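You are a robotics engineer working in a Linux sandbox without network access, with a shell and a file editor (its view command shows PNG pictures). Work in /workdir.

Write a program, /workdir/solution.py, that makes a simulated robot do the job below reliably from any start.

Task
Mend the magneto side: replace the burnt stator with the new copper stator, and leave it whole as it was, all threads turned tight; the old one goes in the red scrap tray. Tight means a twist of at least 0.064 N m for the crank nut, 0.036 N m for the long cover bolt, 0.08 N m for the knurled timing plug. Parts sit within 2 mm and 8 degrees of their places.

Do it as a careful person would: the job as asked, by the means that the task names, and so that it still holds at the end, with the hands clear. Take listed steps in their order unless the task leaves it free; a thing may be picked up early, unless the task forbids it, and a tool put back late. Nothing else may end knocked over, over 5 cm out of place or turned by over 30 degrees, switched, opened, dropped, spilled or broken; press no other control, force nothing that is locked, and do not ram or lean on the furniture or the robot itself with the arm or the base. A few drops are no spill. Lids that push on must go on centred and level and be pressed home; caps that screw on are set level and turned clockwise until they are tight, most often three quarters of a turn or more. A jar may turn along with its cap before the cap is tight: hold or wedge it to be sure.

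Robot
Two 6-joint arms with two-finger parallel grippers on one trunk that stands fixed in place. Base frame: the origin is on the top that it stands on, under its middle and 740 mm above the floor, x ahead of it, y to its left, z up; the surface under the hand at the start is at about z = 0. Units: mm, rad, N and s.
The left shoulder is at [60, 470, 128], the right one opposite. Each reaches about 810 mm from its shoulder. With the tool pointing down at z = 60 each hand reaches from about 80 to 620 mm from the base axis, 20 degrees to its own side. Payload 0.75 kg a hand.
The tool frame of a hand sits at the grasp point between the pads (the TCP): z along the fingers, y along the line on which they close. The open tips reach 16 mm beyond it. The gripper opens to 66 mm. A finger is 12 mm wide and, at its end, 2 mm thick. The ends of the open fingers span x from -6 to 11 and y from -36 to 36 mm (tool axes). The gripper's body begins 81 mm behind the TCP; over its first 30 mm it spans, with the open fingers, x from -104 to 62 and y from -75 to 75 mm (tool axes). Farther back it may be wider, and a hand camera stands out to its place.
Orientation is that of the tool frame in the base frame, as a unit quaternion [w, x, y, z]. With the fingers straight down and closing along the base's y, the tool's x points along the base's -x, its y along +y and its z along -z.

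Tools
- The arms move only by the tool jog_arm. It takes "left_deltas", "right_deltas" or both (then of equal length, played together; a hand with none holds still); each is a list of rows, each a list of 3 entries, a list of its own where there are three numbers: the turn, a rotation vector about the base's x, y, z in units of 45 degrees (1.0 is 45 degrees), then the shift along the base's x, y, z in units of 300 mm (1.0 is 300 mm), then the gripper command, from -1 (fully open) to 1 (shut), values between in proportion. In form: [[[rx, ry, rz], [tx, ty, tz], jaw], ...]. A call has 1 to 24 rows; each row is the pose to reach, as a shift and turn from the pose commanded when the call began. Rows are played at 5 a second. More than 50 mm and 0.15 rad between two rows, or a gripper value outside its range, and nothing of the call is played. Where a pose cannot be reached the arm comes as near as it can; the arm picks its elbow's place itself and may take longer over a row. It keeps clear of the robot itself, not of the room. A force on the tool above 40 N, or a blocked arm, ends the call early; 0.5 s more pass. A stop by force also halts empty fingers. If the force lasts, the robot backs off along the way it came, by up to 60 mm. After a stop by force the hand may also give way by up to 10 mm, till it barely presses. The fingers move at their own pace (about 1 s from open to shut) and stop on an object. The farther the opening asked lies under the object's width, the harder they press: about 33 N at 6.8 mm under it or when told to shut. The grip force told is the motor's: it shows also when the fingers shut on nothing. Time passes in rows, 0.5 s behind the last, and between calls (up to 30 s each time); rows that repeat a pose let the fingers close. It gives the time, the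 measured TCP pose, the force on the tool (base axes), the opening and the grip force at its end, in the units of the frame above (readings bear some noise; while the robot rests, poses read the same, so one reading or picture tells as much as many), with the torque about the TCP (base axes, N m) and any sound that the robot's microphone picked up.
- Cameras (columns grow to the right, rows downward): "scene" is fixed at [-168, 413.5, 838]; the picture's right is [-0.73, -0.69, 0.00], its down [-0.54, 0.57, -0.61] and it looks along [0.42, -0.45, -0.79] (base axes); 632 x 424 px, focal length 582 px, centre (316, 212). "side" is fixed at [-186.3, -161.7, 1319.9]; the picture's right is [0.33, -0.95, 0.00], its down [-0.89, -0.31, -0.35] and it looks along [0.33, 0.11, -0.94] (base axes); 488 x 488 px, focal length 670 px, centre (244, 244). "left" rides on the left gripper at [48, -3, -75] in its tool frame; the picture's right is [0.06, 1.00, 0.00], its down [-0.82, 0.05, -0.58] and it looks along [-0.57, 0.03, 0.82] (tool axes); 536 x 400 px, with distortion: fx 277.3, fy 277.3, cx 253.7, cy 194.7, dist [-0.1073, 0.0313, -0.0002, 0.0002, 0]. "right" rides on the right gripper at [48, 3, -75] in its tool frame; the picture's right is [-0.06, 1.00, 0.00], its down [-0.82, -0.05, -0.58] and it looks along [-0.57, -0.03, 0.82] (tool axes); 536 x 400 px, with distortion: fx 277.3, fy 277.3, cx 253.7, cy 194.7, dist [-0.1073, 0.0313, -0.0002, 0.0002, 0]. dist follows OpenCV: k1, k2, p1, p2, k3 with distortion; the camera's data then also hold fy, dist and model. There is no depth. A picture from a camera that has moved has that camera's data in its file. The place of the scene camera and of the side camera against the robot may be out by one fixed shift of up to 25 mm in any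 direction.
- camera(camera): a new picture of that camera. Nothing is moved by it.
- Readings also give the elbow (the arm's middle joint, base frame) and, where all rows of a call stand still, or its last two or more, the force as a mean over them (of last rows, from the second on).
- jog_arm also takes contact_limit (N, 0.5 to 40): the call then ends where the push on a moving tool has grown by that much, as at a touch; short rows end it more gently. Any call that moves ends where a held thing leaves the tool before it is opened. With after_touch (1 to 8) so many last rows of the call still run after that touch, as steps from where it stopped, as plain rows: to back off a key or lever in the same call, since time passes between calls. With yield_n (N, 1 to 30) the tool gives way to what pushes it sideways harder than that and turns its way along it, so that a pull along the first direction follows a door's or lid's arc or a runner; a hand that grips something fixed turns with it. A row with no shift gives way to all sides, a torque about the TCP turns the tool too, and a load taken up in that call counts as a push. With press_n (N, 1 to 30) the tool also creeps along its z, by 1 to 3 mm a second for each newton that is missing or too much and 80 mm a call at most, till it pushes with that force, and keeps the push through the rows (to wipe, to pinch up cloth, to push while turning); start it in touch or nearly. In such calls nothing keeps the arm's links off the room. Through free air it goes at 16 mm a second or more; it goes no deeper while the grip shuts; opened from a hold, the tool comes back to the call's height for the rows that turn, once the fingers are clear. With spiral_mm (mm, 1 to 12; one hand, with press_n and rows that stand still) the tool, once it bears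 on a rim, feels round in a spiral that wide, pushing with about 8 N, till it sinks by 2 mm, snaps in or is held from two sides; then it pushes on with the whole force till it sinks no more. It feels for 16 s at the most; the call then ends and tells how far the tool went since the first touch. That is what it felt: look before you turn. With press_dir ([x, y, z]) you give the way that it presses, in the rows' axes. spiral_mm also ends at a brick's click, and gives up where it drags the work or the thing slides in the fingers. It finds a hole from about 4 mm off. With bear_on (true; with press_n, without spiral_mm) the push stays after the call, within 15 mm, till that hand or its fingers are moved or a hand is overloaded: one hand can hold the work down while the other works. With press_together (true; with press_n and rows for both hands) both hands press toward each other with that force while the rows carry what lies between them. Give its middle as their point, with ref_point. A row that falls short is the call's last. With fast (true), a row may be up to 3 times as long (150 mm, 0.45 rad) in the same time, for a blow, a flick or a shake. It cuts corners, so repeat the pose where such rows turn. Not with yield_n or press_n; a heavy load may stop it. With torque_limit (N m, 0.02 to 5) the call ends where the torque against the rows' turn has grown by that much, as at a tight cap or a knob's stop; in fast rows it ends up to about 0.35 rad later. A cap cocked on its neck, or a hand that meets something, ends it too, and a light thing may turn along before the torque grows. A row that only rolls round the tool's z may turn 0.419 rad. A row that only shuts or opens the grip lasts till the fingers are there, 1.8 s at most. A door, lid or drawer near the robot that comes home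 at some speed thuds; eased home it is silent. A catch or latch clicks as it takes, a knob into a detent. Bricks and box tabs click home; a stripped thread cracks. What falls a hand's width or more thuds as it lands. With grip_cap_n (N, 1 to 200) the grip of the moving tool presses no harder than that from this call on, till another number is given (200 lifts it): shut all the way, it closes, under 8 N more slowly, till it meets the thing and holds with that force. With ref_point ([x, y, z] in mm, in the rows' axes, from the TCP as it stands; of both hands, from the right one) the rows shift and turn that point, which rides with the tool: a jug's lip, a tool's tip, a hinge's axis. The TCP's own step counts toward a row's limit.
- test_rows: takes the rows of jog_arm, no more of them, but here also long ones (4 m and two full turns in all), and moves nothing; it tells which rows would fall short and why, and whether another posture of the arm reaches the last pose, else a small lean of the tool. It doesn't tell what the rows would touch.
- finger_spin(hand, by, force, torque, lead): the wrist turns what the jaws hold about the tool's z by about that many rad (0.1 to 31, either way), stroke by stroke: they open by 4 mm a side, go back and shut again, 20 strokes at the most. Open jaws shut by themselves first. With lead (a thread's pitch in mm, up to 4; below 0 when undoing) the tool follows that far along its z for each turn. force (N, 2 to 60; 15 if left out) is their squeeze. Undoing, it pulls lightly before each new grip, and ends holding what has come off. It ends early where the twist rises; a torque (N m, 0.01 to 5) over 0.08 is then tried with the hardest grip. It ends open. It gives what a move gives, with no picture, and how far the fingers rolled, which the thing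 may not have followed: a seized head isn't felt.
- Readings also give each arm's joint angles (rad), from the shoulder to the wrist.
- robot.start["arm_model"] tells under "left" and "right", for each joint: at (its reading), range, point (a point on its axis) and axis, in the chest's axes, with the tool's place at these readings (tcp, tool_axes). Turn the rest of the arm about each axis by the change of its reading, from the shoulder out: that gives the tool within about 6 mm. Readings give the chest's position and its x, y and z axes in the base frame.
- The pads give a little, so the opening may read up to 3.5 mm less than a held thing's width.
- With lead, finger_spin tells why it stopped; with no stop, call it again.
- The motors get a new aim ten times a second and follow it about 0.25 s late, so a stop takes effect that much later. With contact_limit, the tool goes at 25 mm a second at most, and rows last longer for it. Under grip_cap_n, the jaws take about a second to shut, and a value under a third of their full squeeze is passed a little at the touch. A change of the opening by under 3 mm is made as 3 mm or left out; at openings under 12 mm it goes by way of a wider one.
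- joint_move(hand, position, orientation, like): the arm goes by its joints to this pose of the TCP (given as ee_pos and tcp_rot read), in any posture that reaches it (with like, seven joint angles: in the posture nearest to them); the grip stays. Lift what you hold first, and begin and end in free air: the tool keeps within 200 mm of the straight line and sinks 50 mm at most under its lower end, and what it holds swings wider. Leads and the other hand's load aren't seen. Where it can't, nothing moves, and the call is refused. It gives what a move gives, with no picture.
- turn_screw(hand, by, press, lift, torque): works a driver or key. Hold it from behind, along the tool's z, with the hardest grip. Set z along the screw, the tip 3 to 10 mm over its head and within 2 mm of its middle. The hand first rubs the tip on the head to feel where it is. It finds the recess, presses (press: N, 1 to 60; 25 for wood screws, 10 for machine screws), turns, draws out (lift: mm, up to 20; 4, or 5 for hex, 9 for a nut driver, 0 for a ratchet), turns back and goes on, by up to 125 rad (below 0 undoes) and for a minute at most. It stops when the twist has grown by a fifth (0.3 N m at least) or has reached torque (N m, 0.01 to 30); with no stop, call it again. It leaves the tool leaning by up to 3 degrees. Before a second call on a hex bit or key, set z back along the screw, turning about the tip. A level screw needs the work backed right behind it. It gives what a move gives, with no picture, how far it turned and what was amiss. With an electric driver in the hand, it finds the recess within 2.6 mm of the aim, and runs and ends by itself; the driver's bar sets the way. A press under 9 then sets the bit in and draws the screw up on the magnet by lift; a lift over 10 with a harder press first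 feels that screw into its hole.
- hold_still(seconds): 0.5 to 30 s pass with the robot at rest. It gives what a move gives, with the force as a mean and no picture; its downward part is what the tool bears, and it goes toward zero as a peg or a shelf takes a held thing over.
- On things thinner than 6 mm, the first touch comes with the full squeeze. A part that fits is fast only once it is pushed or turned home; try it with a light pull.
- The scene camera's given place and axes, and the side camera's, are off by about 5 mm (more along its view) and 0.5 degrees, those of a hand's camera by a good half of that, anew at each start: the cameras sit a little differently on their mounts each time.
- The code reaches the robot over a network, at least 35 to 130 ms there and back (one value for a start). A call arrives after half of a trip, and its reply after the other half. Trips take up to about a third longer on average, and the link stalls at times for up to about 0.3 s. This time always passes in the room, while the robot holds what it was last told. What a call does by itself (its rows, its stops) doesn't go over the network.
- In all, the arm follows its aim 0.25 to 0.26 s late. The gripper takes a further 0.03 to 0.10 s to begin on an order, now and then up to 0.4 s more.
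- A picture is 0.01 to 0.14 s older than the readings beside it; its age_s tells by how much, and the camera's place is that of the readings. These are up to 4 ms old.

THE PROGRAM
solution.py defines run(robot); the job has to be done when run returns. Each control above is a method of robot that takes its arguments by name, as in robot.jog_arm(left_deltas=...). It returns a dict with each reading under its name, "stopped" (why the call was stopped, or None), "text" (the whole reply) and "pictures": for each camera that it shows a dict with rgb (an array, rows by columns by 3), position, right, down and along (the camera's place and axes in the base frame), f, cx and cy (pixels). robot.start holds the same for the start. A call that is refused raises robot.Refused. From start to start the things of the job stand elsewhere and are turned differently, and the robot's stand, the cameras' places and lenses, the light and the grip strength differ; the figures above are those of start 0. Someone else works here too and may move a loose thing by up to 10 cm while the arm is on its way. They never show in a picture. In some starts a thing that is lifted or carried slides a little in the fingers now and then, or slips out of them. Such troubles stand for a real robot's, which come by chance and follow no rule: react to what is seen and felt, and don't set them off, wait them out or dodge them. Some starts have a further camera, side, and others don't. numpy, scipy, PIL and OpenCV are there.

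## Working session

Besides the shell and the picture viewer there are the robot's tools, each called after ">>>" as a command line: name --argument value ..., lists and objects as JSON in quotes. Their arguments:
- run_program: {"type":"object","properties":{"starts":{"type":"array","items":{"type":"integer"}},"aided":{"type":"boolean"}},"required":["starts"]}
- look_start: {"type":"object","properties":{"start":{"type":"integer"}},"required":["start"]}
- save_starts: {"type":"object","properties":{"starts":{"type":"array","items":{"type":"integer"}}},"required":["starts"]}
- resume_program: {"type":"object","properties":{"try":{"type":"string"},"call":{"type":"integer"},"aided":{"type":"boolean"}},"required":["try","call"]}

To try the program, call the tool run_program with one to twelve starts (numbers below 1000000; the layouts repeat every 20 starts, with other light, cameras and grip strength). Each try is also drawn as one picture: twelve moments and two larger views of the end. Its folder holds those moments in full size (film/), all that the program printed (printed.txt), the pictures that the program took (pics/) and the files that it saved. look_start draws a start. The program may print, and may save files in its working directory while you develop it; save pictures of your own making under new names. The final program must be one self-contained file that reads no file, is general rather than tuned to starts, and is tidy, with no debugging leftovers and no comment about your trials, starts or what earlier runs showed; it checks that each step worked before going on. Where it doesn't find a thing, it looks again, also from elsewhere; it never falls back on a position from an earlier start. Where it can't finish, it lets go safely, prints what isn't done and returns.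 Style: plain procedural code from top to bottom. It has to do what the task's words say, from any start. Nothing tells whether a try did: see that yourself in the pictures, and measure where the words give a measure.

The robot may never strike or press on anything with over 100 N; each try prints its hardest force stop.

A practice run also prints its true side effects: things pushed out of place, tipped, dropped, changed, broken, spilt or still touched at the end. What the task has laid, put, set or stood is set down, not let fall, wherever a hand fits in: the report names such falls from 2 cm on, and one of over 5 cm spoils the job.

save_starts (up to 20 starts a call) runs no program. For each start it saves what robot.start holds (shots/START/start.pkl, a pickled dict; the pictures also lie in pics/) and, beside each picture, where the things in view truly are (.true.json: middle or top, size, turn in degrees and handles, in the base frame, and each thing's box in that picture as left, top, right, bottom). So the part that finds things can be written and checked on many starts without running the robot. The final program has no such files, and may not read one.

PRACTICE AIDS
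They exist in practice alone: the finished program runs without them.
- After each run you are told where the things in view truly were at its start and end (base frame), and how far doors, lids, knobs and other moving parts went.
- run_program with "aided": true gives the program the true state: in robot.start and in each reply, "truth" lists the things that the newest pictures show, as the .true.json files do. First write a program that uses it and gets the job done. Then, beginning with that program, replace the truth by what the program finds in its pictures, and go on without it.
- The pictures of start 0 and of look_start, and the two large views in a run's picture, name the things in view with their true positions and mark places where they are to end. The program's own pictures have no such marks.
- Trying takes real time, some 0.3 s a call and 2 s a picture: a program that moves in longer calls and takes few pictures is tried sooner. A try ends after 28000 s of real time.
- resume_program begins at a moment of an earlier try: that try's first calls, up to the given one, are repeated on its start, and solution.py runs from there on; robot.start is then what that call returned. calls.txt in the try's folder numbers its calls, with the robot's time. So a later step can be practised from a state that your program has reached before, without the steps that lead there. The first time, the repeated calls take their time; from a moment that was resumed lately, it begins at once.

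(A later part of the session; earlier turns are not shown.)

```bash
cd /workdir; cat src/10_head.py src/20_arm.py
```

```text
"""Replace the burnt stator on the magneto side of the engine.

Each arm is first calibrated against the engine with its hand camera. Then the bolts, cover, nut,
washer and flywheel come off and are parked on free bench, the stators are swapped, and all goes
back in reverse order, with the twist of every thread measured.

Places are in the engine's frame: the origin is on the crank axis at the height of the bench, z is
up and the sprocket lies toward -y. Lengths are in mm; angles are in rad unless said otherwise.
"""
from itertools import permutations
from types import SimpleNamespace as Record

import cv2
import numpy as np

UP = np.array([0.0, 0.0, 1.0])
FLAT = np.array([1.0, 1.0, 0.0])
DOWN = np.diag([-1.0, 1.0, -1.0])
DEG = np.pi / 180

world = Record()


class Stuck(Exception):
    """The job cannot be carried on."""


class Lost(Exception):
    """A part is no longer where it was thought to be, and has to be picked up anew."""


# ---------------------------------------------------------------- geometry

def turn(vector):
    """The rotation matrix of a rotation vector."""
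    return cv2.Rodrigues(np.array(vector, float))[0]


def quaternion(R):
    """The unit quaternion [w, x, y, z] of a rotation matrix."""
    skew = [R[2, 1] - R[1, 2], R[0, 2] - R[2, 0], R[1, 0] - R[0, 1]]
    table = np.empty((4, 4))
    table[0, 0] = 1 + np.trace(R)
    table[0, 1:] = table[1:, 0] = skew
    table[1:, 1:] = R + R.T + (1 - np.trace(R)) * np.eye(3)
    row = table[np.argmax(np.diag(table))]
    return row / np.linalg.norm(row) * (1 if row[0] >= 0 else -1)


def turn_vector(R):
    """The rotation vector of a rotation matrix."""
    w, *axis = quaternion(R)
    size = np.linalg.norm(axis)
    return np.array(axis) * 2 * np.arctan2(size, w) / max(size, 1e-12)


def from_quaternion(wxyz):
    size = np.linalg.norm(wxyz[1:])
    return turn(np.array(wxyz[1:]) * 2 * np.arctan2(size, wxyz[0]) / max(size, 1e-12))


def nearest_rotation(matrix):
    u, _, vt = np.linalg.svd(matrix)
    return u @ vt


def spin(angle):
    return turn(angle * UP)


def heading(vector):
    return np.arctan2(vector[1], vector[0])


def wrap(angle, period=2 * np.pi):
    return (angle + period / 2) % period - period / 2


def polar(radius, degrees, z=0.0):
    return np.array([radius * np.cos(degrees * DEG), radius * np.sin(degrees * DEG), z])


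def span(vector):
    """The level length of a vector."""
    return np.hypot(vector[0], vector[1])


def ramp(value, low, high):
    return np.clip((value - low) / (high - low), 0, 1)


# ---------------------------------------------------------------- arm model

JOINTS = [0, 1, 3, 4, 5, 6]
ROLL_END = 2.7
POLE_RADIUS = 24
# Calibration: joint offsets, camera shift, camera turn, give under gravity, shift of the arm.
OFFSETS, LENS_SHIFT, LENS_TURN, GIVE, SHIFT = (slice(a, b) for a, b in ((0, 6), (6, 9), (9, 12), (12, 15), (15, 18)))
CALIBRATION_SPREAD = np.array([.02, .015, .015, .05, .05, .05] + [3] * 3 + [.005] * 3 + [.015] * 3 + [30, 30, 3])


def make_arm(start, name):
    """All that is kept about one arm, beginning with its nominal model in the base frame."""
    model, picture = start['arm_model'][name], start['pictures'][name]
    chest, middle = nearest_rotation(np.array(start['chest axes']).T), np.array(start['chest position'])
    axes = np.array(model['axis'])[JOINTS] @ chest.T
    tool = from_quaternion(start[name + '_tcp_rot'])
    lens_R, lens_t = camera_place(picture)
    return Record(name=name, side=1 if name == 'left' else -1, zero=np.array(model['at'])[JOINTS],
                  points=np.array(model['point'])[JOINTS] @ chest.T + middle,
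                  axes=axes / np.linalg.norm(axes, axis=1)[:, None],
                  tcp=chest @ model['tcp'] + middle, tool=chest @ nearest_rotation(np.array(model['tool_axes']).T),
                  lens_R=tool.T @ lens_R, lens_t=(lens_t - start[name + '_ee_pos']) @ tool,
                  calibration=np.zeros(18), expected=np.zeros(18), spread=CALIBRATION_SPREAD.copy(), views=[],
                  jaw=-1.0, load=0.0, held=None, parked=False)


def forward(arm, q):
    """The nominal TCP, tool axes and Jacobian in the base frame."""
    R, t, axes, points = np.eye(3), np.zeros(3), [], []
    for axis, point, angle in zip(arm.axes, arm.points, q - arm.zero):
        axes.append(R @ axis)
        points.append(R @ point + t)
        R = R @ turn(axis * angle)
        t = points[-1] - R @ point
    p, axes = R @ arm.tcp + t, np.array(axes)
    return p, R @ arm.tool, np.vstack([np.cross(axes, p - np.array(points)).T, axes.T])


def weight_levers(arm, q):
    """How strongly the hand's weight turns each joint; about 1 at the shoulder of a stretched arm."""
    _, R, J = forward(arm, q)
    return (J[2] + np.cross(J[3:].T, -130 * R[:, 2])[:, 2]) / 500


def joint_errors(arm, q, calibration):
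    shoulder, elbow, wrist = calibration[GIVE]
    return calibration[OFFSETS] + weight_levers(arm, q) * [0, shoulder, elbow, wrist, wrist, 0]


def pose(arm, q=None, calibration=None):
    """Where the tool truly is at these readings."""
    q = arm.q if q is None else q
    calibration = arm.calibration if calibration is None else calibration
    p, R, _ = forward(arm, q + joint_errors(arm, q, calibration))
    return (p - world.origin) @ world.axes - calibration[SHIFT], world.axes.T @ R


def lens_pose(arm, q, calibration):
    p, R = pose(arm, q, calibration)
    return R @ turn(calibration[LENS_TURN]) @ arm.lens_R, p + R @ (arm.lens_t + calibration[LENS_SHIFT])


def readings_for(arm, p, R, near=None):
    """The joint readings at which the tool truly has this pose."""
    p, R = world.axes @ (p + arm.calibration[SHIFT]) + world.origin, world.axes @ R
    q = (arm.q if near is None else near) + arm.calibration[OFFSETS]
    scale = np.array([1 / 300] * 3 + [1] * 3)
    for _ in range(60):
        at, axes, J = forward(arm, q)
        miss, J = np.r_[p - at, turn_vector(R @ axes.T)] * scale, J * scale[:, None]
        if np.abs(miss).max() < 1e-6:
            break
        step = np.linalg.solve(J.T @ J + 1e-6 * np.eye(6), J.T @ miss)
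        q = q + step * min(1, 0.3 / np.abs(step).max())
    else:
        raise Stuck(f'the {arm.name} arm cannot reach a place that it needs')
    q = q - joint_errors(arm, q - arm.calibration[OFFSETS], arm.calibration)
    return np.r_[q[:5], wrap(q[5])]


def shoulder(arm):
    return ((arm.points[0] - world.origin) @ world.axes - arm.calibration[SHIFT]) * FLAT


def pole():
    """The foot of the trunk's pole."""
    shifts = [arm.calibration[SHIFT] for arm in world.arms if arm.views] or [np.zeros(3)]
    return (-world.origin @ world.axes - np.mean(shifts, 0)) * FLAT


def reach(arm, p):
    return span(p - shoulder(arm))


def nearest_arm(p):
    return min(world.arms, key=lambda arm: reach(arm, p))


def upright(arm, p, roll=0.0):
    """Tool axes that point straight down at p with the last joint at about this angle."""
    return spin(heading(p - shoulder(arm)) + arm.side * roll - arm.side * arm.calibration[5]) @ DOWN


def roll_for(arm, p, R):
    """The angle of the last joint that tool axes which point about down need at p."""
    return wrap(arm.side * (heading(-R[:, 0]) - heading(p - shoulder(arm))) + arm.calibration[5])


def stretch(arm, p, R):
    """The distance from the shoulder to the wrist, which is about 604 mm with the elbow straight."""
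    return np.linalg.norm(p - 196 * R[:, 2] - shoulder(arm) - 128 * UP)


def body_corners(p, R):
    """The outermost points of the gripper's rails, camera and rear box."""
    rows = ((-104, 22), (-70, 22), (-32, 76), (32, 76), (64, 20))
    return np.array([[x, y, -110] for x, half in rows for y in (-half, 0, half)]) @ R.T + p


def finger_corners(p, R, opening):
    """Points on the outer edges of the fingers, which widen toward their roots."""
    return np.array([[x, way * (opening / 2 + 2 + 0.435 * up), 16 - up] for way in (-1, 1) for up in (0, 20, 40, 60, 80)
                     for x in (-2 - 0.35 * up, 8 + 0.2 * up)]) @ R.T + p


def clears_pole(p, R):
    return span((body_corners(p, R) - pole()).T).min() > POLE_RADIUS + 14


# ---------------------------------------------------------------- arm control

def call(control, **arguments):
    """Use a control of the robot and take in the readings that it gives."""
    reply = getattr(world.robot, control)(**arguments)
    if 'left_ee_pos' in reply:
        take_readings(reply)
    world.snapped |= 'snap' in reply['text']
    return reply


def take_readings(reply):
    """The joint angles read coarsely, so the finer tool pose is used to refine them."""
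    trust = np.array([12.0] * 3 + [1000.0] * 3)
    for arm in world.arms:
        q = np.array(reply[arm.name + '_joint angles'])[JOINTS]
        p, R, J = forward(arm, q)
        read = from_quaternion(reply[arm.name + '_tcp_rot'])
        miss, J = np.r_[reply[arm.name + '_ee_pos'] - p, turn_vector(read @ R.T)] * trust, J * trust[:, None]
        arm.q = q + np.linalg.solve(J.T @ J + 2500 ** 2 * np.eye(6), J.T @ miss)
        arm.width = reply[arm.name + '_grip_width']


def play(arm, q):
    """How far a command must lead each joint to move it down and up, and how far the joint sags."""
    levers = weight_levers(arm, q)
    out = -levers[1]
    sag = np.array([0, 15 * out, 8, 0, 0, 0]) / 1000 - levers * arm.load / 300 * [0, 1, 1, 1, 1, 0]
    return np.array([2, 18 * out, 8, 0, 1, 0]) / 1000, np.array([2, 11 * out, 7, 0, 1, 0]) / 1000, sag


def swing(arm, q):
    """Go to these readings by the joints. This also makes the commanded pose known again."""
    aim = q - play(arm, q)[2]
    p, R, _ = forward(arm, aim)
    call('joint_move', hand=arm.name, position=p.tolist(), orientation=quaternion(R).tolist(),
         like=np.insert(aim, 2, 0).tolist())
    arm.aim, arm.parked = aim, False


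def jog(arm, steps, end, **options):
    """Play (turn, shift) steps that end at the joint command `end`. After a stop, relax in place."""
    rows = [[(w / (np.pi / 4)).tolist(), (shift / 300).tolist(), arm.jaw] for w, shift in steps]
    reply = call('jog_arm', **{arm.name + '_deltas': rows}, **options)
    arm.aim, arm.parked = end, False
    if reply['stopped']:
        arm.aim = arm.q
        try:
            swing(arm, arm.q)
        except world.robot.Refused:
            pass
    if arm.held and arm.width < arm.held.widths[0] - 1.5:
        raise Lost(f'the {arm.held.name} left the fingers')
    return reply


def send(arm, aims, **options):
    """Command the joints through these aims, in rows of an allowed length."""
    path, last = [], arm.aim
    for aim in aims:
        (p0, R0, _), (p1, R1, _) = forward(arm, last), forward(arm, aim)
        count = int(max(np.linalg.norm(p1 - p0) / 46, np.linalg.norm(turn_vector(R1 @ R0.T)) / 0.14)) + 1
        path += [last + (aim - last) * (i + 1) / count for i in range(count)]
        last = aim
    for first in range(0, len(path), 20):
        p0, R0, _ = forward(arm, arm.aim)
        part = path[first:first + 20]
        steps = [(turn_vector(R @ R0.T), p - p0) for p, R, _ in (forward(arm, aim) for aim in part)]
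        reply = jog(arm, steps, part[-1], **options)
        if reply['stopped']:
            break
    return reply


def glide(arm, p, R, step=35.0):
    """Move straight to a pose. The commands lead each joint by its friction and end half relaxed."""
    p0, R0 = pose(arm)
    tilt, rolled = np.cross(R0[:, 2], R[:, 2]), readings_for(arm, p, R)[5] - arm.q[5]
    tilt /= np.sinc(np.arccos(min(R0[:, 2] @ R[:, 2], 1)) / np.pi)
    count = int(max(np.linalg.norm(p - p0), 300 * np.linalg.norm(tilt), 300 * abs(rolled)) / step) + 1
    at = q = arm.q
    lead, aims = arm.aim - at + play(arm, at)[2], []
    for share in np.arange(1, count + 1) / count:
        q = readings_for(arm, p0 + (p - p0) * share, turn(tilt * share) @ R0, q)
        q[5] = arm.q[5] + rolled * share
        down, up, sag = play(arm, q)
        moves = np.abs(q - at) > 0.001
        lead = np.where(moves, np.where(q > at, up, -down), lead / 2)
        at = np.where(moves, q, at)
        aims.append(at + lead - sag)
    return send(arm, aims + [aims[-1], at + lead / 2 - sag])


def settle(arm, p, R, within=0.7, height_within=1.0):
    """Close in on a pose, as far as may be by the free-running wrist. False if it is worth another go."""
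    more, last, bias = np.zeros(6), np.zeros(6), np.zeros(6)
    to_base = np.kron(np.eye(2), world.axes)
    for _ in range(12):
        q, (p0, R0) = arm.q, pose(arm)
        miss = to_base @ np.r_[p - p0, turn_vector(R @ R0.T)]
        if span(miss) < within and abs(miss[2]) < height_within and np.linalg.norm(miss[3:]) < 0.75 * DEG:
            return True
        wanted, J = readings_for(arm, p, R) - q, forward(arm, q)[2]
        moves = (np.arange(6) == 0) & (np.abs(wanted) > 0.0015)
        weights = np.array([1, 1, 0, 70, 70, 70])
        rest = miss - J @ (wanted * moves)
        trim = np.linalg.lstsq(J[:, 3:] * weights[:, None], rest * weights, rcond=None)[0]
        rest = rest - J[:, 3:] @ trim
        if abs(rest[2]) > 0.9 * height_within or np.linalg.norm(rest[3:]) > 0.5 * DEG:
            moves[1:3], trim = np.abs(wanted[1:3]) > 0.001, wanted[3:]
        down, up, sag = play(arm, q)
        more = np.where(moves & (wanted * last > 0), more + 0.002 * (np.abs(wanted) > 0.6 * np.abs(last)), 0)
        last = wanted * moves
        friction = np.maximum(np.where(wanted > 0, up, down) - [.0005, .003, .003, 0, 0, 0], 0)
        lead = np.sign(last) * (friction + more * [0.5, 1, 1, 0, 0, 0])
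        goal = q + 0.6 * last + np.r_[0, 0, 0, trim]
        if send(arm, [goal - sag + bias + lead] * 2 + [goal - sag + bias + 0.4 * lead] * 2)['stopped']:
            return True
        bias[3:] = np.clip(bias[3:] + 0.25 * np.clip(goal - arm.q, -0.008, 0.008)[3:], -0.006, 0.006)
    return span(p - pose(arm)[0]) < 1.5 * within


def go(arm, p, R, **tolerances):
    for _ in range(2):
        if glide(arm, p, R)['stopped'] or settle(arm, p, R, **tolerances):
            break


def rise(arm, by):
    p, R = pose(arm)
    return glide(arm, p + by * UP, R, 20)


def lower(arm, p, R, depth):
    """Step down until something bears the tool, at most this far below p. Gives the height above p."""
    rates = np.linalg.solve(forward(arm, arm.q)[2], np.r_[UP, 0, 0, 0])
    step = np.clip(0.01 / np.abs(rates[1:3]).max(), 2, 4)
    for z in np.arange(pose(arm)[0][2] - step, p[2] - depth - step, -step):
        reply = glide(arm, p * FLAT + z * UP, R)
        if reply['stopped'] or pose(arm)[0][2] > z + step * (0.5 if reply[arm.name + '_force'][2] > 12 else 1):
            break
    return pose(arm)[0][2] - p[2]


def plunge(arm, p, R):
    """Go down to a pose in one brisk stroke. Gives the height above it at which the tool ends."""
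    deep, end = (readings_for(arm, p - depth * UP, R) for depth in (7, 2))
    down, up, sag = play(arm, end)
    lead = np.where(end > arm.q, up, -down) * (np.abs(end - arm.q) > 0.001)
    send(arm, [deep + lead - sag, end + lead - sag, end + lead - sag, end + lead / 2 - sag])
    return pose(arm)[0][2] - p[2]


def press(arm, q, newtons):
    """Lean on the joints from these readings, so that the tool pushes down with about this force."""
    aim = q - play(arm, q)[2] - forward(arm, q)[2][2] * newtons / 150e3
    return send(arm, [arm.aim + (aim - arm.aim) * share for share in (0.3, 0.6, 1, 1, 1)])


def roll(arm, angle, pace=0.4, **options):
    """Turn only the last joint, to this angle."""
    change = angle - arm.aim[5]
    count = int(abs(change) / pace) + 1
    axis, start = forward(arm, arm.aim)[2][3:, 5], arm.aim
    for first in range(0, count, 24):
        rows = range(1, min(24, count - first) + 1)
        steps = [(axis * change * row / count, np.zeros(3)) for row in rows]
        reply = jog(arm, steps, np.r_[start[:5], start[5] + change * (first + rows[-1]) / count], **options)
        if reply['stopped']:
            break
    return reply


def jaws(arm, width, **options):
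    """Open the fingers to this width; 0 shuts them."""
    arm.jaw = float(np.clip(1 - width / 33, -1, 1))
    return jog(arm, [(np.zeros(3), np.zeros(3))], arm.aim, **options)
```

```bash
cd /workdir; cat src/30_vision.py src/40_calib.py
```

```text
# ---------------------------------------------------------------- pictures

# Edges are sought in three channels: brightness, red against green, yellow against blue.
CHANNELS = np.array([[0.35, 0.5, 0.15], [1.6, -1.6, 0], [0.5, 0.5, -1]], np.float32)
ANY, BRIGHT, DARK = (0, 0, 0), (1, 0, 0), (-1, 0, 0)
BENCH, METAL, COPPER, RED, GREEN, YELLOW, EDGES = range(7)


def camera_place(picture):
    axes = np.array([picture['right'], picture['down'], picture['along']]).T
    return nearest_rotation(axes), np.array(picture['position'], float)


def make_shot(picture, camera, R, t, learn):
    """A picture with its place, its edge channels and, for each material, how well each pixel fits it."""
    rgb = np.array(picture['rgb'], np.float32)
    level = np.log(cv2.GaussianBlur(rgb, (0, 0), 1.0) + 8)
    red, blue = level[..., 0] - level[..., 1], level[..., 2] - level[..., 1]
    greenish = (red + blue < -0.16) & (red < 0.05) & (blue < -0.03) & (level[..., 1] > 4.0)
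    tints = world.tints.setdefault(camera, [(-0.1, -0.17)])
    if learn and greenish.sum() > 8000:
        tints += [(np.median(red[greenish]), np.median(blue[greenish]))] * 2
    bench_red, bench_blue = np.median(tints, 0)
    red, blue = red - bench_red, blue - bench_blue
    materials = np.dstack([
        ramp(blue, 0.10, 0.05) * ramp(blue, -0.16, -0.10) * ramp(red, 0.36, 0.26) * ramp(red, -0.25, -0.15),
        ramp(red + blue, 0.06, 0.15) * ramp(blue, -0.08, -0.02) * ramp(red, 0.45, 0.35),
        ramp(red, 0.3, 0.5) * ramp(blue, -0.1, -0.3),
        ramp(red, 0.5, 0.8) * ramp(blue, -0.5, -0.35),
        ramp(red, -0.15, -0.35),
        ramp(red, 0.1, 0.2) * ramp(blue, -0.25, -0.5)]).astype(np.float32)
    return Record(R=R, t=t, focal=np.array([picture['f'], picture.get('fy', picture['f'])]),
                  centre=np.array([picture['cx'], picture['cy']]), dist=picture.get('dist', np.zeros(5)),
                  channels=cv2.GaussianBlur(rgb / 255, (0, 0), 0.7) @ CHANNELS.T, materials=materials,
                  tint=np.dstack([red, blue]).astype(np.float32), clear=np.ones(rgb.shape[:2], np.float32))


def fixed_shot(picture, camera):
    R, t = camera_place(picture)
    return make_shot(picture, camera, world.axes.T @ R, (t - world.origin) @ world.axes, True)


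def shoot(arm, learn=False):
    """A picture from a hand."""
    picture = call('camera', camera=arm.name)['pictures'][arm.name]
    shot = make_shot(picture, arm.name, *lens_pose(arm, arm.q, arm.calibration), learn)
    shot.arm, shot.q, shot.width = arm, arm.q, arm.width
    mask_fingers(shot, *pose(arm), 7 if len(arm.views) > 5 else 21)
    return shot


def mask_fingers(shot, p, R, margin):
    height, width = shot.clear.shape
    for way in (-1, 1):
        inner, outer, along_inner, along_outer = finger_edges(way, shot.width)
        corners = np.array([inner + 60 * along_inner, inner, outer, outer + 38 * along_outer])
        root, *middle, knuckle = project(shot, corners @ R.T + p)
        border = width / 2 + way * width
        outline = [[root[0], height], root, *middle, knuckle, [border, knuckle[1] + way * 18], [border, height]]
        cv2.fillPoly(shot.clear, [np.round(outline).astype(np.int32)], 0)
    shot.clear = cv2.erode(shot.clear, np.ones((margin, margin), np.uint8))


def finger_edges(way, width):
    """A fingertip's far inner and near outer corner and the ways of their edges, in the tool frame."""
    return (np.array([-1.76, way * width / 2, 16]), np.array([8.16, way * (width / 2 + 1.86), 16]),
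            np.array([-0.352, way * 0.097, -1]), np.array([0.201, way * 0.435, -1]))


def project(shot, points):
    """The pixels of points; those behind or far beside the camera land outside the picture."""
    seen = (points - shot.t) @ shot.R
    xy = seen[..., :2] / np.maximum(seen[..., 2:], 1)
    xy /= np.maximum(1, np.linalg.norm(xy, axis=-1, keepdims=True) / 2)
    k1, k2, p1, p2 = shot.dist[:4]
    r2 = (xy ** 2).sum(-1, keepdims=True)
    xy = xy * (1 + k1 * r2 + k2 * r2 ** 2) + 2 * xy[..., :1] * xy[..., 1:] * [p1, p2] + (r2 + 2 * xy ** 2) * [p2, p1]
    return xy * shot.focal + shot.centre


def sample(image, pixels, blend=cv2.INTER_LINEAR):
    """An image's values at these pixels; zero outside it."""
    flat = pixels.reshape(-1, 2).astype(np.float32)
    rows = np.pad(flat, ((0, -len(flat) % 256), (0, 0))).reshape(-1, 256, 2)
    values = cv2.remap(image, rows, None, blend).reshape((-1,) + image.shape[2:])
    return values[:len(flat)].reshape(pixels.shape[:-1] + image.shape[2:])


def level_grid(middle, half, step, z):
    """Points of a level square round a middle, indexed by x and then y."""
    offsets = np.arange(-half, half + 1) * step
    x, y = np.meshgrid(middle[0] + offsets, middle[1] + offsets, indexing='ij')
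    return np.dstack([x, y, np.full(x.shape, float(z))])


def edge_field(shot, pixels):
    """The direction of the edge at each of a grid of pixels, as a complex number of twice its angle."""
    image = sample(shot.channels, pixels)
    slope = cv2.Sobel(image, -1, 0, 1, scale=0.25) + 1j * cv2.Sobel(image, -1, 1, 0, scale=0.25)
    field = (slope ** 2).sum(2) / ((np.abs(slope) ** 2).sum(2) + 0.02 ** 2)
    return field * cv2.erode(sample(shot.clear, pixels), np.ones((3, 3)))


def search(shot, patches, near, radius, step, yaws, count=1):
    """The likeliest places and yaws, with their scores, of a thing given as (rows, material, weight) patches."""
    half = int(np.ceil(radius / step))
    size, pad = 2 * half + 1, int(max(span(rows.T).max() for rows, _, _ in patches) / step) + 1
    scores, full = np.zeros((len(yaws), size, size), np.float32), 0
    for rows, material, weight in patches:
        pixels = project(shot, level_grid(near, half + pad, step, near[2] + rows[0, 2]))
        if material == EDGES:
            layer = edge_field(shot, pixels)
        else:
            layer = cv2.GaussianBlur(sample((shot.materials[..., material] - 0.4) * shot.clear, pixels), (0, 0), 0.7)
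        layer = layer * weight / len(rows)
        full += weight if material == EDGES else max(0.6 * weight, -0.4 * weight)
        for total, yaw in zip(scores, yaws):
            for row, (i, j) in zip(rows, np.rint((rows[:, :3] @ spin(yaw).T)[:, :2] / step).astype(int) + pad):
                window = layer[i:i + size, j:j + size]
                total += (window * np.exp(-2j * (heading(row[3:]) + yaw))).real if material == EDGES else window
    best, guesses = scores.max(0) / full, []
    for _ in range(count):
        i, j = np.unravel_index(best.argmax(), best.shape)
        guesses.append(Record(score=best[i, j], R=spin(yaws[scores[:, i, j].argmax()]),
                              t=near + np.array([i - half, j - half, 0]) * step))
        cv2.circle(best, (int(j), int(i)), int(12 / step), -1, -1)
    return guesses


def edge_patches(outline, eye):
    """An outline as patches to search for, one for each height."""
    rows = np.hstack(outline(eye)[:2])
    levels = np.round(rows[:, 2] / 4)
    return [(rows[levels == level], EDGES, np.mean(levels == level)) for level in np.unique(levels)]


def find_edges(shot, points, normals, tangents, contrast, within):
    """For each model point the strongest fitting edge near it: its pixel, its normal, whether seen and found."""
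    pixels = project(shot, points)
    along = project(shot, points + 0.1 * tangents) - pixels
    along /= np.linalg.norm(along, axis=1)[:, None] + 1e-12
    across = along[:, ::-1] * [1, -1]
    across *= np.sign(((project(shot, points + 0.1 * normals) - pixels) * across).sum(1))[:, None]
    offsets = np.arange(-within - 1, within + 1.01, 0.5)
    strips = (pixels[:, None, None] + offsets[:, None, None] * across[:, None, None]
              + np.array([-1.2, 0, 1.2])[:, None] * along[:, None, None])
    profile = sample(shot.channels, strips, cv2.INTER_CUBIC).mean(2)
    fall, offsets = profile[:, :-2] - profile[:, 2:], offsets[1:-1]
    signed = np.maximum(0, np.einsum('nsc,nc->ns', fall, contrast))
    strength = np.where(np.any(contrast, axis=1)[:, None], signed, np.linalg.norm(fall, axis=2))
    peaks = (strength[:, 1:-1] > strength[:, :-2]) & (strength[:, 1:-1] >= strength[:, 2:])
    merit = peaks * strength[:, 1:-1] / (1 + (offsets[1:-1] / within) ** 2)
    k, each = merit.argmax(1) + 1, np.arange(len(points))
    before, peak, after = strength[each, k - 1], strength[each, k], strength[each, k + 1]
    shift = offsets[k] + np.clip(0.25 * (before - after) / np.minimum(before - 2 * peak + after, -1e-9), -0.5, 0.5)
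    edges = pixels + shift[:, None] * across
    inside = np.all((pixels > within + 2) & (pixels < np.array(shot.clear.shape[::-1]) - within - 3), axis=1)
    seen = inside & (sample(shot.clear, pixels) > 0.9)
    return edges, across, seen, seen & (merit.max(1) > 0) & (peak > 0.01) & (sample(shot.clear, edges) > 0.5)


def fit(shot, outline, R0, t0, spread, ranges=(6, 4, 3, 2, 2)):
    """Move a thing from its guessed pose, within the given spread, until its outline lies on the edges."""
    R, t, stiffness = R0, t0, 1 / np.array(spread) ** 2
    for within in ranges:
        points, normals, tangents, contrast = outline((shot.t - t) @ R)
        edges, across, seen, found = find_edges(shot, points @ R.T + t, normals @ R.T, tangents @ R.T, contrast, within)
        for _ in range(3):
            levers = points @ R.T
            pixels = project(shot, levers + t)
            miss = ((pixels - edges) * across).sum(1)
            slope = np.array([((project(shot, levers + t + 0.01 * axis) - pixels) * across).sum(1) / 0.01
                              for axis in np.eye(3)]).T
            J = np.hstack([slope, np.cross(levers, slope)])
            weight = found / (1 + (miss / (within / 3.5)) ** 2) / (within / 3) ** 2
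            information = J.T @ (J * weight[:, None])
            strayed = np.r_[t - t0, turn_vector(R @ R0.T)]
            step = -np.linalg.solve(information + np.diag(stiffness), J.T @ (weight * miss) + stiffness * strayed)
            R, t = turn(step[3:]) @ R, t + step[:3]
    count = int((found & (np.abs(miss) < 1)).sum())
    return Record(R=R, t=t, information=information, count=count, share=count / max(seen.sum(), 1))


# ---------------------------------------------------------------- shapes of the things

def circle(radius, z, count, middle=(0, 0)):
    return np.array([polar(radius, degrees, z) for degrees in np.arange(count) * 360 / count]) + [*middle[:2], 0]


def rim(radius, z, count, contrast=ANY, middle=(0, 0)):
    """Rows of point, outward normal, tangent and contrast for a level circle."""
    normals = circle(1, 0, count)
    return np.hstack([circle(radius, z, count, middle), normals, np.cross(UP, normals), np.tile(contrast, (count, 1))])


def side(a, b, count, contrast=ANY, normal=None):
    """The same for a straight edge, which has the thing on its left unless a normal is given."""
    a, b = np.array(a, float), np.array(b, float)
    tangent = (b - a) / np.linalg.norm(b - a)
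    normal = np.cross(tangent, UP) if normal is None else normal
    return np.array([[*(a + (b - a) * (i + 0.5) / count), *normal, *tangent, *contrast] for i in range(count)])


def square(half, z):
    """The same for the middle parts of the sides of a level square."""
    return np.vstack([side(R @ [half, -0.7 * half, z], R @ [half, 0.7 * half, z], 8)
                      for R in (spin(degrees * DEG) for degrees in range(0, 360, 90))])


def facing(rows, eye):
    """For each row, how much its side is turned toward the eye: the sine of that angle."""
    sight = eye - rows[:, :3]
    return (sight * rows[:, 3:6]).sum(1) / np.linalg.norm(sight, axis=1)


def far(rows, eye, slack=0.05):
    return rows[facing(rows, eye) < slack]


def near(rows, eye, slack=0.05):
    return rows[facing(rows, eye) > slack]


def visible(edges, eye, posts=()):
    """Split rows into their four parts, without those that upright posts (x, y, radius, low, high) hide."""
    rows = np.vstack(edges)
    for x, y, radius, low, high in posts:
        sight, off = eye - rows[:, :3], rows[:, :2] - [x, y]
        first, last = (np.clip((z - rows[:, 2]) / sight[:, 2], 0, 1) for z in (low, high))
        share = np.clip(-(off * sight[:, :2]).sum(1) / (sight[:, :2] ** 2).sum(1), first, last)
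        rows = rows[(rows[:, 2] > high - 2) | (span((off + share[:, None] * sight[:, :2]).T) > radius)]
    return np.hsplit(rows, 4)


CASE = np.array([(-91.73, 55.82), (-93.71, -60.08), (-73.65, -149.88), (-19.83, -177.96), (61.73, -171.92),
                 (95.77, -60.16), (91.58, 61.77), (34.38, 99.97), (-30.09, 99.57)])
SWITCH, SPROCKET = (-45, -125), (25, -132)
DOWELS = [(-70.21, 40.44), (64.0, 49.68)]
CASE_POSTS = [(*SPROCKET, 28, 62, 72), (*SPROCKET, 14, 62, 84), (*SWITCH, 11, 52, 71)]
OPEN_POSTS = [(0, 0, 51, 56, 82), (0, 0, 15, 82, 110), (58, 0, 12, 50, 78)]
BOLTS = [polar(80, degrees) for degrees in (92, 212, 332)]
CASE_RIM = np.vstack([side([*a, 0], [*b, 0], 4) for a, b in zip(CASE, np.roll(CASE, -1, 0))])
ENGINE_PATCHES = [(CASE_RIM[:, :3] - 10 * CASE_RIM[:, 3:6] + 50 * UP, METAL, 2),
                  (CASE_RIM[:, :3] + 14 * CASE_RIM[:, 3:6] + 35 * UP, METAL, -2),
                  (circle(4, 72, 4, SWITCH), GREEN, 1), (circle(10, 85, 8, SPROCKET), YELLOW, 1)]


def case_edges(eye):
    """The case shows its upper rim on the far side and its lower rim on the near side."""
    edges = [far(rim(9.61, 72.77, 16, (0, -1, 0), SWITCH), eye), far(rim(12.18, 86, 20, (0, 0, 1), SPROCKET), eye),
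             rim(6.96, 86.9, 14, (0.3, 0, -1), SPROCKET)]
    edges += [rim(3.75, 53.9, 10, DARK, hole) for hole in ((-75.22, -85.03), (69.85, -98.28), (49.77, -160.24))]
    for a, b in zip(CASE, np.roll(CASE, -1, 0)):
        length = np.linalg.norm(b - a)
        along = (b - a) / length
        outward = np.array([along[1], -along[0]])
        toward = (eye[:2] - a) @ outward
        if not -8 < toward < 25:
            z, out = (21.9, 1.49 * outward) if toward > 0 else (48.7, 0)
            edges.append(side([*(a + 7 * along + out), z], [*(b - 7 * along + out), z], int(length / 5), (0.3, 1, 0)))
    return edges


def closed_engine_outline(eye):
    edges = case_edges(eye) + [far(rim(68.96, 113.4, 60), eye), rim(14.68, 138.96, 24)]
    posts = [(0, 0, 70, 52, 110), (0, 0, 22, 117, 128), (0, 0, 16, 128, 139)]
    posts += [(*at, 10, 52, 75) for at in DOWELS] + [(*bolt[:2], 9, 52, 124) for bolt in BOLTS]
    return visible(edges + [rim(5.19, 124, 12, ANY, bolt) for bolt in BOLTS], eye, CASE_POSTS + posts)


def open_engine_outline(eye):
    edges = case_edges(eye) + [rim(71.26, 60.35, 60, (0, -1, 0)), rim(66.85, 60.35, 60, (0, 1, 0))]
    edges += [rim(3.25, 59.73, 10, DARK, bolt) for bolt in BOLTS] + [rim(3.32, 70.19, 10, DARK, at) for at in DOWELS]
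    return visible(edges, eye, CASE_POSTS + OPEN_POSTS)


def cover_outline(eye):
    return visible([far(rim(68.96, 53.4, 60), eye), rim(14.68, 78.96, 24)], eye)


def flywheel_outline(eye):
    edges = [rim(49.76, 24.72, 60, (0, 0, 1)), rim(24.02, 27.54, 30, (-0.3, 0, -1))]
    edges += [rim(2.37, 27.96, 6, BRIGHT, polar(20.06, degrees)) for degrees in range(0, 360, 60)]
    for way in (-1, 1):
        edges += [rim(3.66, 24.72, 12, (-0.5, 0, -1), (way * 33.12, 0)),
                  side([way * 2.13, -31, 24.72], [way * 2.13, -46, 24.72], 12, (0.3, 0, -1), (way, 0, 0))]
    return visible(edges, eye, [(0, 0, 15, 28, 38), (0, 0, 6, 38, 54)])


def stator_outline(eye):
    edges = [rim(16.45, 11.12, 24), rim(21.89, 11.12, 30)]
    edges += [rim(4.68, 12.1, 10, ANY, polar(26.11, degrees)) for degrees in (60, 180, 300)]
    for degrees in range(30, 360, 60):
        R = spin(degrees * DEG)
        for way, radius in ((1, 39.28), (-1, 35.99)):
            edges += [side(R @ [radius, -way * 9, 12.74], R @ [radius, way * 9, 12.74], 7, BRIGHT),
                      side(R @ [25, way * 7.42, 7.83], R @ [34, way * 7.42, 7.83], 4, ANY, R @ [0, way, 0])]
    return visible(edges, eye)


def nut_outline(eye):
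    corners = circle(9.94, 11.1, 6)
    edges = [side(a, b, 5) for a, b in zip(corners, np.roll(corners, -1, 0))]
    return visible(edges + [rim(5.32, 11.1, 20, DARK), near(rim(10.65, 0.8, 30), eye)], eye)


def washer_outline(eye):
    metal, hole = (0.1, 1, -0.6), (-0.1, -1, 0.6)
    edges = [far(rim(12.4, 2.4, 36, metal), eye), near(rim(12.4, 0.3, 36, metal), eye),
             far(rim(5.4, 0.3, 20, hole), eye), near(rim(5.4, 2.4, 20, hole), eye)]
    return visible(edges, eye)


def finger_outline(width):
    edges = []
    for way in (-1, 1):
        inner, outer, along_inner, along_outer = finger_edges(way, width)
        edges += [side(outer + 2 * along_outer, outer + 18 * along_outer, 10, DARK, UP),
                  side(inner + [1, 0, 0], inner + [9, 0, 0], 6, DARK, (0, -way, 0)),
                  side(inner + 2 * along_inner, inner + 25 * along_inner, 10, DARK, (0, -way, 0))]
    return lambda eye: visible(edges, eye)


# ---------------------------------------------------------------- finding the engine and calibrating the arms

FREE_SIGHT = np.array([-np.sin(15 * DEG), 0, np.cos(15 * DEG)])
# Views of the engine: the point looked at, the distance, the roll and the outward lean in degrees.
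CALIBRATION_VIEWS = [((0, -40, 60), 330, 0, 10), ((0, -20, 60), 300, -0.6, 30), ((5, -30, 60), 280, -1.3, 0),
                     ((5, -30, 60), 280, 1.3, 0), ((10, -50, 60), 230, 0.6, 0), ((0, -10, 60), 240, 2.6, 0),
                     ((0, -10, 60), 240, -2.6, 0)]


def overlook(arm, degrees, radius=240, z=320):
    """Swing to a high place on the arm's own side, at this bearing from straight ahead toward the middle."""
    p = shoulder(arm) + polar(radius, -arm.side * degrees, z) @ world.axes
    swing(arm, readings_for(arm, p, upright(arm, p)))


def leaning(arm, p, R):
    """These tool axes, leant outward as far as it takes to keep the elbow well bent at p."""
    across = np.cross(UP, p - shoulder(arm)) / reach(arm, p)
    for degrees in range(0, 60, 2):
        leant = turn(-across * degrees * DEG) @ R
        if stretch(arm, p, leant) < 570:
            break
    return leant


def view_pose(arm, target, distance, angle, lean=0):
    """A tool pose whose camera sees the target in the part of its picture that is free of the fingers."""
    across = np.cross(UP, target - shoulder(arm)) / reach(arm, target)
    for degrees in range(lean, 60, 2):
        R = turn(-across * degrees * DEG) @ upright(arm, target, angle)
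        p = target - R @ (distance * FREE_SIGHT + arm.lens_t)
        if np.allclose(leaning(arm, p, R), R):
            break
    return p, R


def engine_in(shot, near, radius, yaws):
    """The closed engine in a picture whose own place is known only roughly."""
    guess = search(shot, ENGINE_PATCHES, near, radius, 4, yaws * DEG)[0]
    scale = shot.focal[0] / np.linalg.norm(shot.t - guess.t)
    spread, ranges = [15, 15, 15] + [0.01 if scale < 0.85 else 0.06] * 2 + [0.06], (8, 6, 4, 3, 2, 2)
    fits = [fit(shot, closed_engine_outline, spin(degrees * DEG) @ guess.R, guess.t + z * UP, spread, ranges)
            for degrees in (-4, 0, 4) for z in (0, 10)]
    return max(fits, key=lambda found: found.count)


def find_engine(start):
    """Set the frame of all places on the engine, from the first picture that shows it."""
    def pictures():
        yield from (fixed_shot(picture, name) for name, picture in start['pictures'].items() if 'dist' not in picture)
        for arm in world.arms:
            overlook(arm, 0)
        yield fixed_shot(call('camera', camera='scene')['pictures']['scene'], 'scene')
        for arm in world.arms:
            for degrees in (40, 70):
                overlook(arm, degrees, 400)
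                yield shoot(arm, True)
            overlook(arm, 0)

    for shot in pictures():
        found = engine_in(shot, np.array([250.0, 0, 0]), 250, np.arange(0, 360, 3))
        if found.share > 0.75 and found.count > 100:
            world.origin, world.axes = found.t * FLAT, spin(heading(found.R[:, 0]))
            return
    raise Stuck('the engine was not found')


def sight_engine(arm):
    """Take a picture, fit the engine in it and let that improve the arm's calibration. None if it does not fit."""
    shot = shoot(arm, len(arm.views) < 6)
    guess, spread = Record(R=np.eye(3), t=np.zeros(3)), [5] * 3 + [0.03] * 3
    if len(arm.views) < 4:
        guess = engine_in(shot, np.zeros(3), 90, np.arange(-12, 13, 2))
    found = fit(shot, world.outline, guess.R, guess.t, spread, (5, 3, 2, 2))
    note('sight', arm.name, len(arm.views), found.count, round(found.share, 2), found.t, turn_vector(found.R) / DEG)
    if found.count < 45 or found.share < 0.55:
        return None
    doubt = np.linalg.inv(found.information + np.diag(1 / np.array(spread) ** 2)) * 2
    whitener = np.linalg.inv(np.linalg.cholesky(doubt + np.diag([0.25 ** 2] * 3 + [0.0012 ** 2] * 3)))
    arm.views.append((arm.q, shot.R.T @ found.R, (found.t - shot.t) @ shot.R, whitener))
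    recalibrate(arm)
    return shot


def recalibrate(arm):
    """Find the calibration with which all views, and above all the newest, put the engine at the origin."""
    def misses(calibration):
        rows = []
        for q, R_seen, t_seen, whitener in arm.views:
            R, t = lens_pose(arm, q, calibration)
            rows.append(whitener @ np.r_[R @ t_seen + t, turn_vector(R @ R_seen)])
        return np.array(rows)

    for round_ in range(4):
        miss = misses(arm.calibration)
        J = np.array([(misses(arm.calibration + 1e-4 * step) - miss).ravel() / 1e-4 for step in np.diag(arm.spread)]).T
        weight = np.repeat(1 / (1 + (miss ** 2).sum(1) / 25 * (round_ > 0)), 6)
        weight[-6:] *= max(1, len(miss) / 3)
        strayed = (arm.calibration - arm.expected) / arm.spread
        step = np.linalg.solve(J.T @ (J * weight[:, None]) + np.eye(18), J.T @ (weight * miss.ravel()) + strayed)
        arm.calibration = arm.calibration - step * arm.spread


def measure_fingers(arm, shots):
    """Views of the engine do not tell how far the fingertips lie before the camera; their own edges do."""
    shifts = []
    for shot in shots:
        shot = Record(**{**vars(shot), 'clear': np.ones_like(shot.clear)})
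        shot.R, shot.t = turn(arm.calibration[LENS_TURN]) @ arm.lens_R, arm.lens_t + arm.calibration[LENS_SHIFT]
        fits = [fit(shot, finger_outline(shot.width), np.eye(3), z * UP, [0.5, 0.5, 4] + [1e-4] * 3, (5, 3, 2))
                for z in (-5, 0, 5)]
        best = max(fits, key=lambda found: found.count)
        if best.share > 0.6:
            shifts.append(best.t)
    note('fingers', arm.name, len(shifts), np.median(shifts, 0), np.std(shifts, 0))
    if not shifts:
        raise Stuck(f'the {arm.name} camera does not show its fingers')
    arm.expected[8], arm.spread[8] = arm.calibration[8] - np.median(shifts, 0)[2], 0.05
    recalibrate(arm)


def calibrate(arm):
    """Look at the engine from several sides until the arm's errors are known. Gives the pictures."""
    shots = []
    for attempt in range(2):
        for target, distance, angle, lean in CALIBRATION_VIEWS:
            p, R = view_pose(arm, np.array(target) + attempt * 20 * UP, distance, angle, lean)
            if clears_pole(p, R):
                swing(arm, readings_for(arm, p, R))
                shots.append(sight_engine(arm))
        shots = [shot for shot in shots if shot]
        if len(shots) >= 6:
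            measure_fingers(arm, shots)
            return shots
    raise Stuck(f'the {arm.name} camera does not get a clear view of the engine')


def begin(robot):
    world.robot, world.tints, world.outline, world.snapped = robot, {}, closed_engine_outline, False
    world.origin, world.axes = np.zeros(3), np.eye(3)
    world.arms = [make_arm(robot.start, name) for name in ('left', 'right')]
    take_readings(robot.start)
    for arm in world.arms:
        swing(arm, arm.q)
```

```bash
cd /workdir; cat src/45_bench.py src/55_threads.py
```

```text
# ---------------------------------------------------------------- the bench, and ways across it

CELL, CELLS = 5, 150
GRID = level_grid(np.zeros(2), CELLS, CELL, 0)
CRANK = np.zeros(3)
WORK_AREA = (GRID[..., 0] < 410) & (np.abs(GRID[..., 1] + 40) < 620)
ENGINE_AREA = cv2.fillPoly(np.zeros(GRID.shape[:2], np.uint8), [np.int32(CASE[:, ::-1] / CELL + CELLS + 0.5)], 1) > 0


def distance_from(mask):
    return cv2.distanceTransform((~mask).astype(np.uint8), cv2.DIST_L2, 5) * CELL


def around(middle):
    """The distance of each cell of the map from a place."""
    return span((GRID - middle).T).T


def off_way(point, end):
    """How far a point lies beside the straight way from the crank to an end. Either may be the whole map."""
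    share = np.clip((point * end * FLAT).sum(-1) / ((end * end * FLAT).sum(-1) + 1), 0, 1)
    return span((point - share[..., None] * end).T).T


def on_map(values, points):
    return sample(values, points[..., 1::-1] / CELL + CELLS)


def map_bench(shots):
    """Map how far each place lies from any thing (room) and from tall things (headroom)."""
    tint, weight = 0, 1e-9
    for shot in shots:
        shot.R, shot.t = lens_pose(shot.arm, shot.q, shot.arm.calibration)
        pixels = project(shot, GRID)
        share = sample(shot.clear, pixels) * (shot.t[2] / np.linalg.norm(GRID - shot.t, axis=2)) ** 10
        tint, weight = tint + sample(shot.tint, pixels) * share[..., None], weight + share
    red, blue = cv2.GaussianBlur(tint / weight[..., None], (0, 0), 1).transpose(2, 0, 1)
    grey = (blue + 0.25 * red > 0.06) & (red < 0.45) | (weight < 1e-3)
    world.from_engine = distance_from(ENGINE_AREA)
    bases = np.any([around(shoulder(arm)) < 110 for arm in world.arms], 0)
    ahead = (GRID - pole()) @ world.axes[0] > 40
    large = distance_from(~(grey & ahead & (world.from_engine > 20))) > 45
    tall = (distance_from(large) < 46) | bases | (around(pole()) < POLE_RADIUS) | ~WORK_AREA
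    world.stains, world.headroom = cv2.GaussianBlur(red, (0, 0), 4), distance_from(tall)
    world.room = distance_from(grey | (red - 0.5 * blue > 0.24) | (world.from_engine < 10) | tall)


def crowding(p, R, part):
    """How much the hand is hemmed in at this pose by things other than the part: 0 when it is well clear."""
    points = np.vstack([finger_corners(p, R, part.opening), body_corners(p - 30 * UP, R)])
    posts = [(*other.t[:2], other.radius, 0, other.t[2] + other.top) for other in vars(world.parts).values()
             if other is not part and other.placed]
    gaps = np.maximum(on_map(world.room, points), points[:, 2] - 55)
    for x, y, radius, _, top in posts + CASE_POSTS + OPEN_POSTS:
        gaps = np.minimum(gaps, np.maximum(span((points - [x, y, 0]).T) - radius, points[:, 2] - top))
    return ramp(gaps, 6, -6).sum() / 2 + 4 * ramp(on_map(world.headroom, points).min(), 30, 0)


def plan_spots(arm, parts, ways):
    """Places for these parts in turn: near the engine, with room for the hand and away from where others pass."""
    margin = np.minimum(world.headroom - 105, 480 - around(shoulder(arm)))
    drawbacks = 0.03 * around(CRANK) + 10 * ramp(off_way(world.tray, GRID), 130, 80) + 20 * np.maximum(world.stains, 0)
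    plan = Record(arm=arm, spots=[], merit=-0.05 * reach(arm, CRANK))
    for part in parts:
        fits, merit = np.minimum(margin, world.room - max(part.radius + 10, 40)), -drawbacks
        for other, spot in plan.spots:
            fits = np.minimum(fits, around(spot) - max(other.radius + part.radius + 25, other.radius + 50, part.radius + 50))
            merit -= 0.15 * other.top * ramp(off_way(spot, GRID), other.radius + 60, other.radius)
        for end in ways + [spot for _, spot in plan.spots]:
            merit -= 0.15 * part.top * ramp(off_way(GRID, end), part.radius + 60, part.radius)
        merit += np.minimum(fits, 15) + 2 * np.minimum(fits, 0)
        best = np.unravel_index(merit.argmax(), merit.shape)
        plan.spots.append((part, GRID[best]))
        plan.merit += merit[best] if fits[best] > -12 else -np.inf
    return plan


def choose_spots(parts, ways):
    """Settle which arm works at the crank and where it puts the parts that are to go back."""
    arms = [arm for arm in world.arms if reach(arm, CRANK) < 505 or arm is nearest_arm(CRANK)]
    plan = max((plan_spots(arm, order, ways) for arm in arms for order in permutations(parts)), key=lambda plan: plan.merit)
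    if plan.merit == -np.inf:
        raise Stuck('there is no room on the bench for the parts')
    world.arm = plan.arm
    for part, spot in plan.spots:
        part.spot = spot
    note('spots', plan.arm.name, plan.merit, *[f'{part.name} {spot[:2]}' for part, spot in plan.spots])


def detour(arm, start, end):
    """The places to pass between two places so as to keep away from tall things: none or one."""
    def cost(*places):
        legs = [(on_map(world.headroom, np.linspace(a, b, 20)), span(b - a)) for a, b in zip(places, places[1:])]
        return sum(length * np.mean(1 + (np.maximum(125 - gaps, 0) / 15) ** 2) for gaps, length in legs)

    limit = max(reach(arm, start), reach(arm, end))
    vias = level_grid((start + end) / 2, 4, 40, end[2]).reshape(-1, 3)
    ways = [[]] + [[via] for via in vias if 200 < reach(arm, via) < limit]
    return min(ways, key=lambda way: cost(start, *way, end) + 60 * len(way))


def travel(arm, p, R):
    """Rise above all low things, cross over to a pose and come down to it."""
    for other in world.arms:
        if other is not arm:
            park(other)
    here, axes = pose(arm)
    if span(p - here) > 12:
        z = 118 + arm.held.overhang + arm.held.grip.p[2] if arm.held else 180
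        if here[2] < z - 3:
            glide(arm, here * FLAT + z * UP, leaning(arm, here * FLAT + z * UP, axes), 25)
        above = p * FLAT + max(z, p[2]) * UP
        rolled = readings_for(arm, p, R)[5]
        for via in detour(arm, pose(arm)[0], above):
            glide(arm, via, leaning(arm, via, upright(arm, via, rolled)))
        if above[2] > p[2] + 10:
            glide(arm, above, leaning(arm, above, R))
    glide(arm, p, R)


def park(arm):
    if not arm.parked:
        p = shoulder(arm) + polar(240, 0, 320) @ world.axes
        here, axes = pose(arm)
        if here[2] < 170:
            glide(arm, here * FLAT + 180 * UP, leaning(arm, here * FLAT + 180 * UP, axes), 25)
        for via in detour(arm, pose(arm)[0], p) + [p]:
            glide(arm, via, leaning(arm, via, upright(arm, via)), 45)
        arm.parked = True


def look_at(arm, target, distance, angle, retreat):
    """A picture of a place from above. Where the hand has no room, it is taken from nearer to the retreat."""
    for share in np.linspace(0, 1, 9):
        for more in (0, 0.6, -0.6, 1.2, -1.2, 1.8, -1.8):
            aim = target + (retreat - target) * share
            p, R = view_pose(arm, aim, distance, np.clip(angle + more, -ROLL_END, ROLL_END))
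            fits = on_map(world.headroom, body_corners(p, R)).min() > 10 and clears_pole(p, R)
            if fits and reach(arm, p) > 190 and stretch(arm, p, R) < 590:
                travel(arm, p, R)
                return shoot(arm)
    return shoot(arm)


# ---------------------------------------------------------------- threads

# For each kind: the TCP's height when it is tight, the pitch and the length of the thread, the opening
# to come with, the widths that the fingers may then show, their squeeze in N and the twist to reach in N m.
BOLT = Record(name='cover bolt', z=135, pitch=1.0, length=6.5, opening=20, widths=(8, 12), squeeze=22, twist=0.14)
NUT = Record(name='crank nut', z=115.5, pitch=1.25, length=7.2, opening=32, widths=(15, 19.5), squeeze=30, twist=0.19)
PLUG = Record(name='timing plug', z=145, pitch=0.0, length=0.0, opening=44, widths=(26, 31.5), squeeze=200, twist=0.2)
WRIST_STIFFNESS = 10.0


def stroke_ends(arm, p):
    """The angles of the last joint at the clockwise and anticlockwise end of a stroke that clears the pole."""
    ends = []
    for way in (-arm.side, arm.side):
        angles = way * np.linspace(0, ROLL_END, 28)
        ends.append(angles[np.cumprod([clears_pole(p, upright(arm, p, angle)) for angle in angles]).sum() - 1])
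    return ends


def come_over(arm, p):
    """Come above a head with open fingers and check the calibration there."""
    jaws(arm, 66)
    travel(arm, p + 45 * UP, leaning(arm, p + 45 * UP, upright(arm, p)))
    sight_engine(arm)


def take_head(arm, kind, p, angle, squeeze):
    """Roll back to the start of a stroke and shut the middle of the pads on a head."""
    R = upright(arm, p, angle)
    for attempt in range(4):
        if arm.width < kind.widths[0]:
            rise(arm, 25)
        jaws(arm, kind.opening)
        roll(arm, angle)
        at = p - 2 * R[:, 0]
        if pose(arm)[0][2] > p[2] + 15:
            go(arm, at + 14 * UP, R, within=1.5, height_within=2.5)
            glide(arm, at, R)
        settle(arm, at, R, 1.0, 1.3)
        jaws(arm, 0, grip_cap_n=squeeze)
        if kind.widths[0] < arm.width < kind.widths[1]:
            return
        note('MISS', kind.name, arm.width, pose(arm)[0], at)
        p = p + (1 if arm.width > kind.widths[1] else -1) * UP
        leave_head(arm, kind)
        come_over(arm, p)
    raise Stuck(f'the fingers do not find the {kind.name}')


def leave_head(arm, kind):
    if arm.width > kind.widths[0]:
        jaws(arm, kind.opening)
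    rise(arm, 35)
    roll(arm, 0)


def unscrew(arm, kind, middle):
    """Undo a thread stroke by stroke until a light pull shows that it is free. Ends holding the head."""
    low = middle + kind.z * UP
    tight_end, loose_end = stroke_ends(arm, low)
    come_over(arm, low)
    undone = 0.0
    for _ in range(24):
        take_head(arm, kind, low + min(undone, kind.length) * UP, tight_end, 200)
        roll(arm, loose_end)
        if arm.width < kind.widths[0]:
            continue
        undone += kind.pitch * abs(arm.q[5] - tight_end) / (2 * np.pi)
        if undone > kind.length + 0.5 * kind.pitch:
            z = pose(arm)[0][2]
            rise(arm, 8)
            note('pull', kind.name, round(undone, 1), round(pose(arm)[0][2] - z, 1), arm.width, true(kind.name))
            if pose(arm)[0][2] > z + 4.5 and kind.widths[0] < arm.width:
                return
            swing(arm, arm.q)
    raise Stuck(f'the {kind.name} does not come free')


def wring(arm, kind):
    """Turn on in small steps until the wrist's lag shows the wanted twist. Whether it got there."""
    for _ in range(10):
        roll(arm, arm.aim[5] - arm.side * 0.01)
        twist = arm.side * (arm.q[5] - arm.aim[5]) * WRIST_STIFFNESS
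        note(' twist', round(twist, 2), DEV.last[arm.name + '_moment'][2], arm.width, arm.q[5] / DEG)
        if not kind.widths[0] < arm.width < kind.widths[1]:
            break
        if twist > kind.twist:
            roll(arm, arm.q[5])
            return True
    return False


def tighten(arm, kind, middle):
    """Do a thread up stroke by stroke until it has run in and takes the wanted twist."""
    low = middle + kind.z * UP
    tight_end, loose_end = stroke_ends(arm, low)
    left = kind.length
    for _ in range(20):
        take_head(arm, kind, low + max(left, 0) * UP, loose_end if kind.length else 0, kind.squeeze)
        begun = arm.q[5]
        stopped = not kind.length or roll(arm, tight_end, 0.4 if left > 1.7 else 0.15, torque_limit=0.08)['stopped']
        left -= kind.pitch * abs(arm.q[5] - begun) / (2 * np.pi)
        if stopped and arm.width > kind.widths[0] and wring(arm, kind):
            note('tight', kind.name, 'left', round(left, 1), true(kind.name))
            leave_head(arm, kind)
            if left > 2:
                raise Stuck(f'the {kind.name} jams before it has run in')
            return
    raise Stuck(f'the {kind.name} does not get tight')
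```

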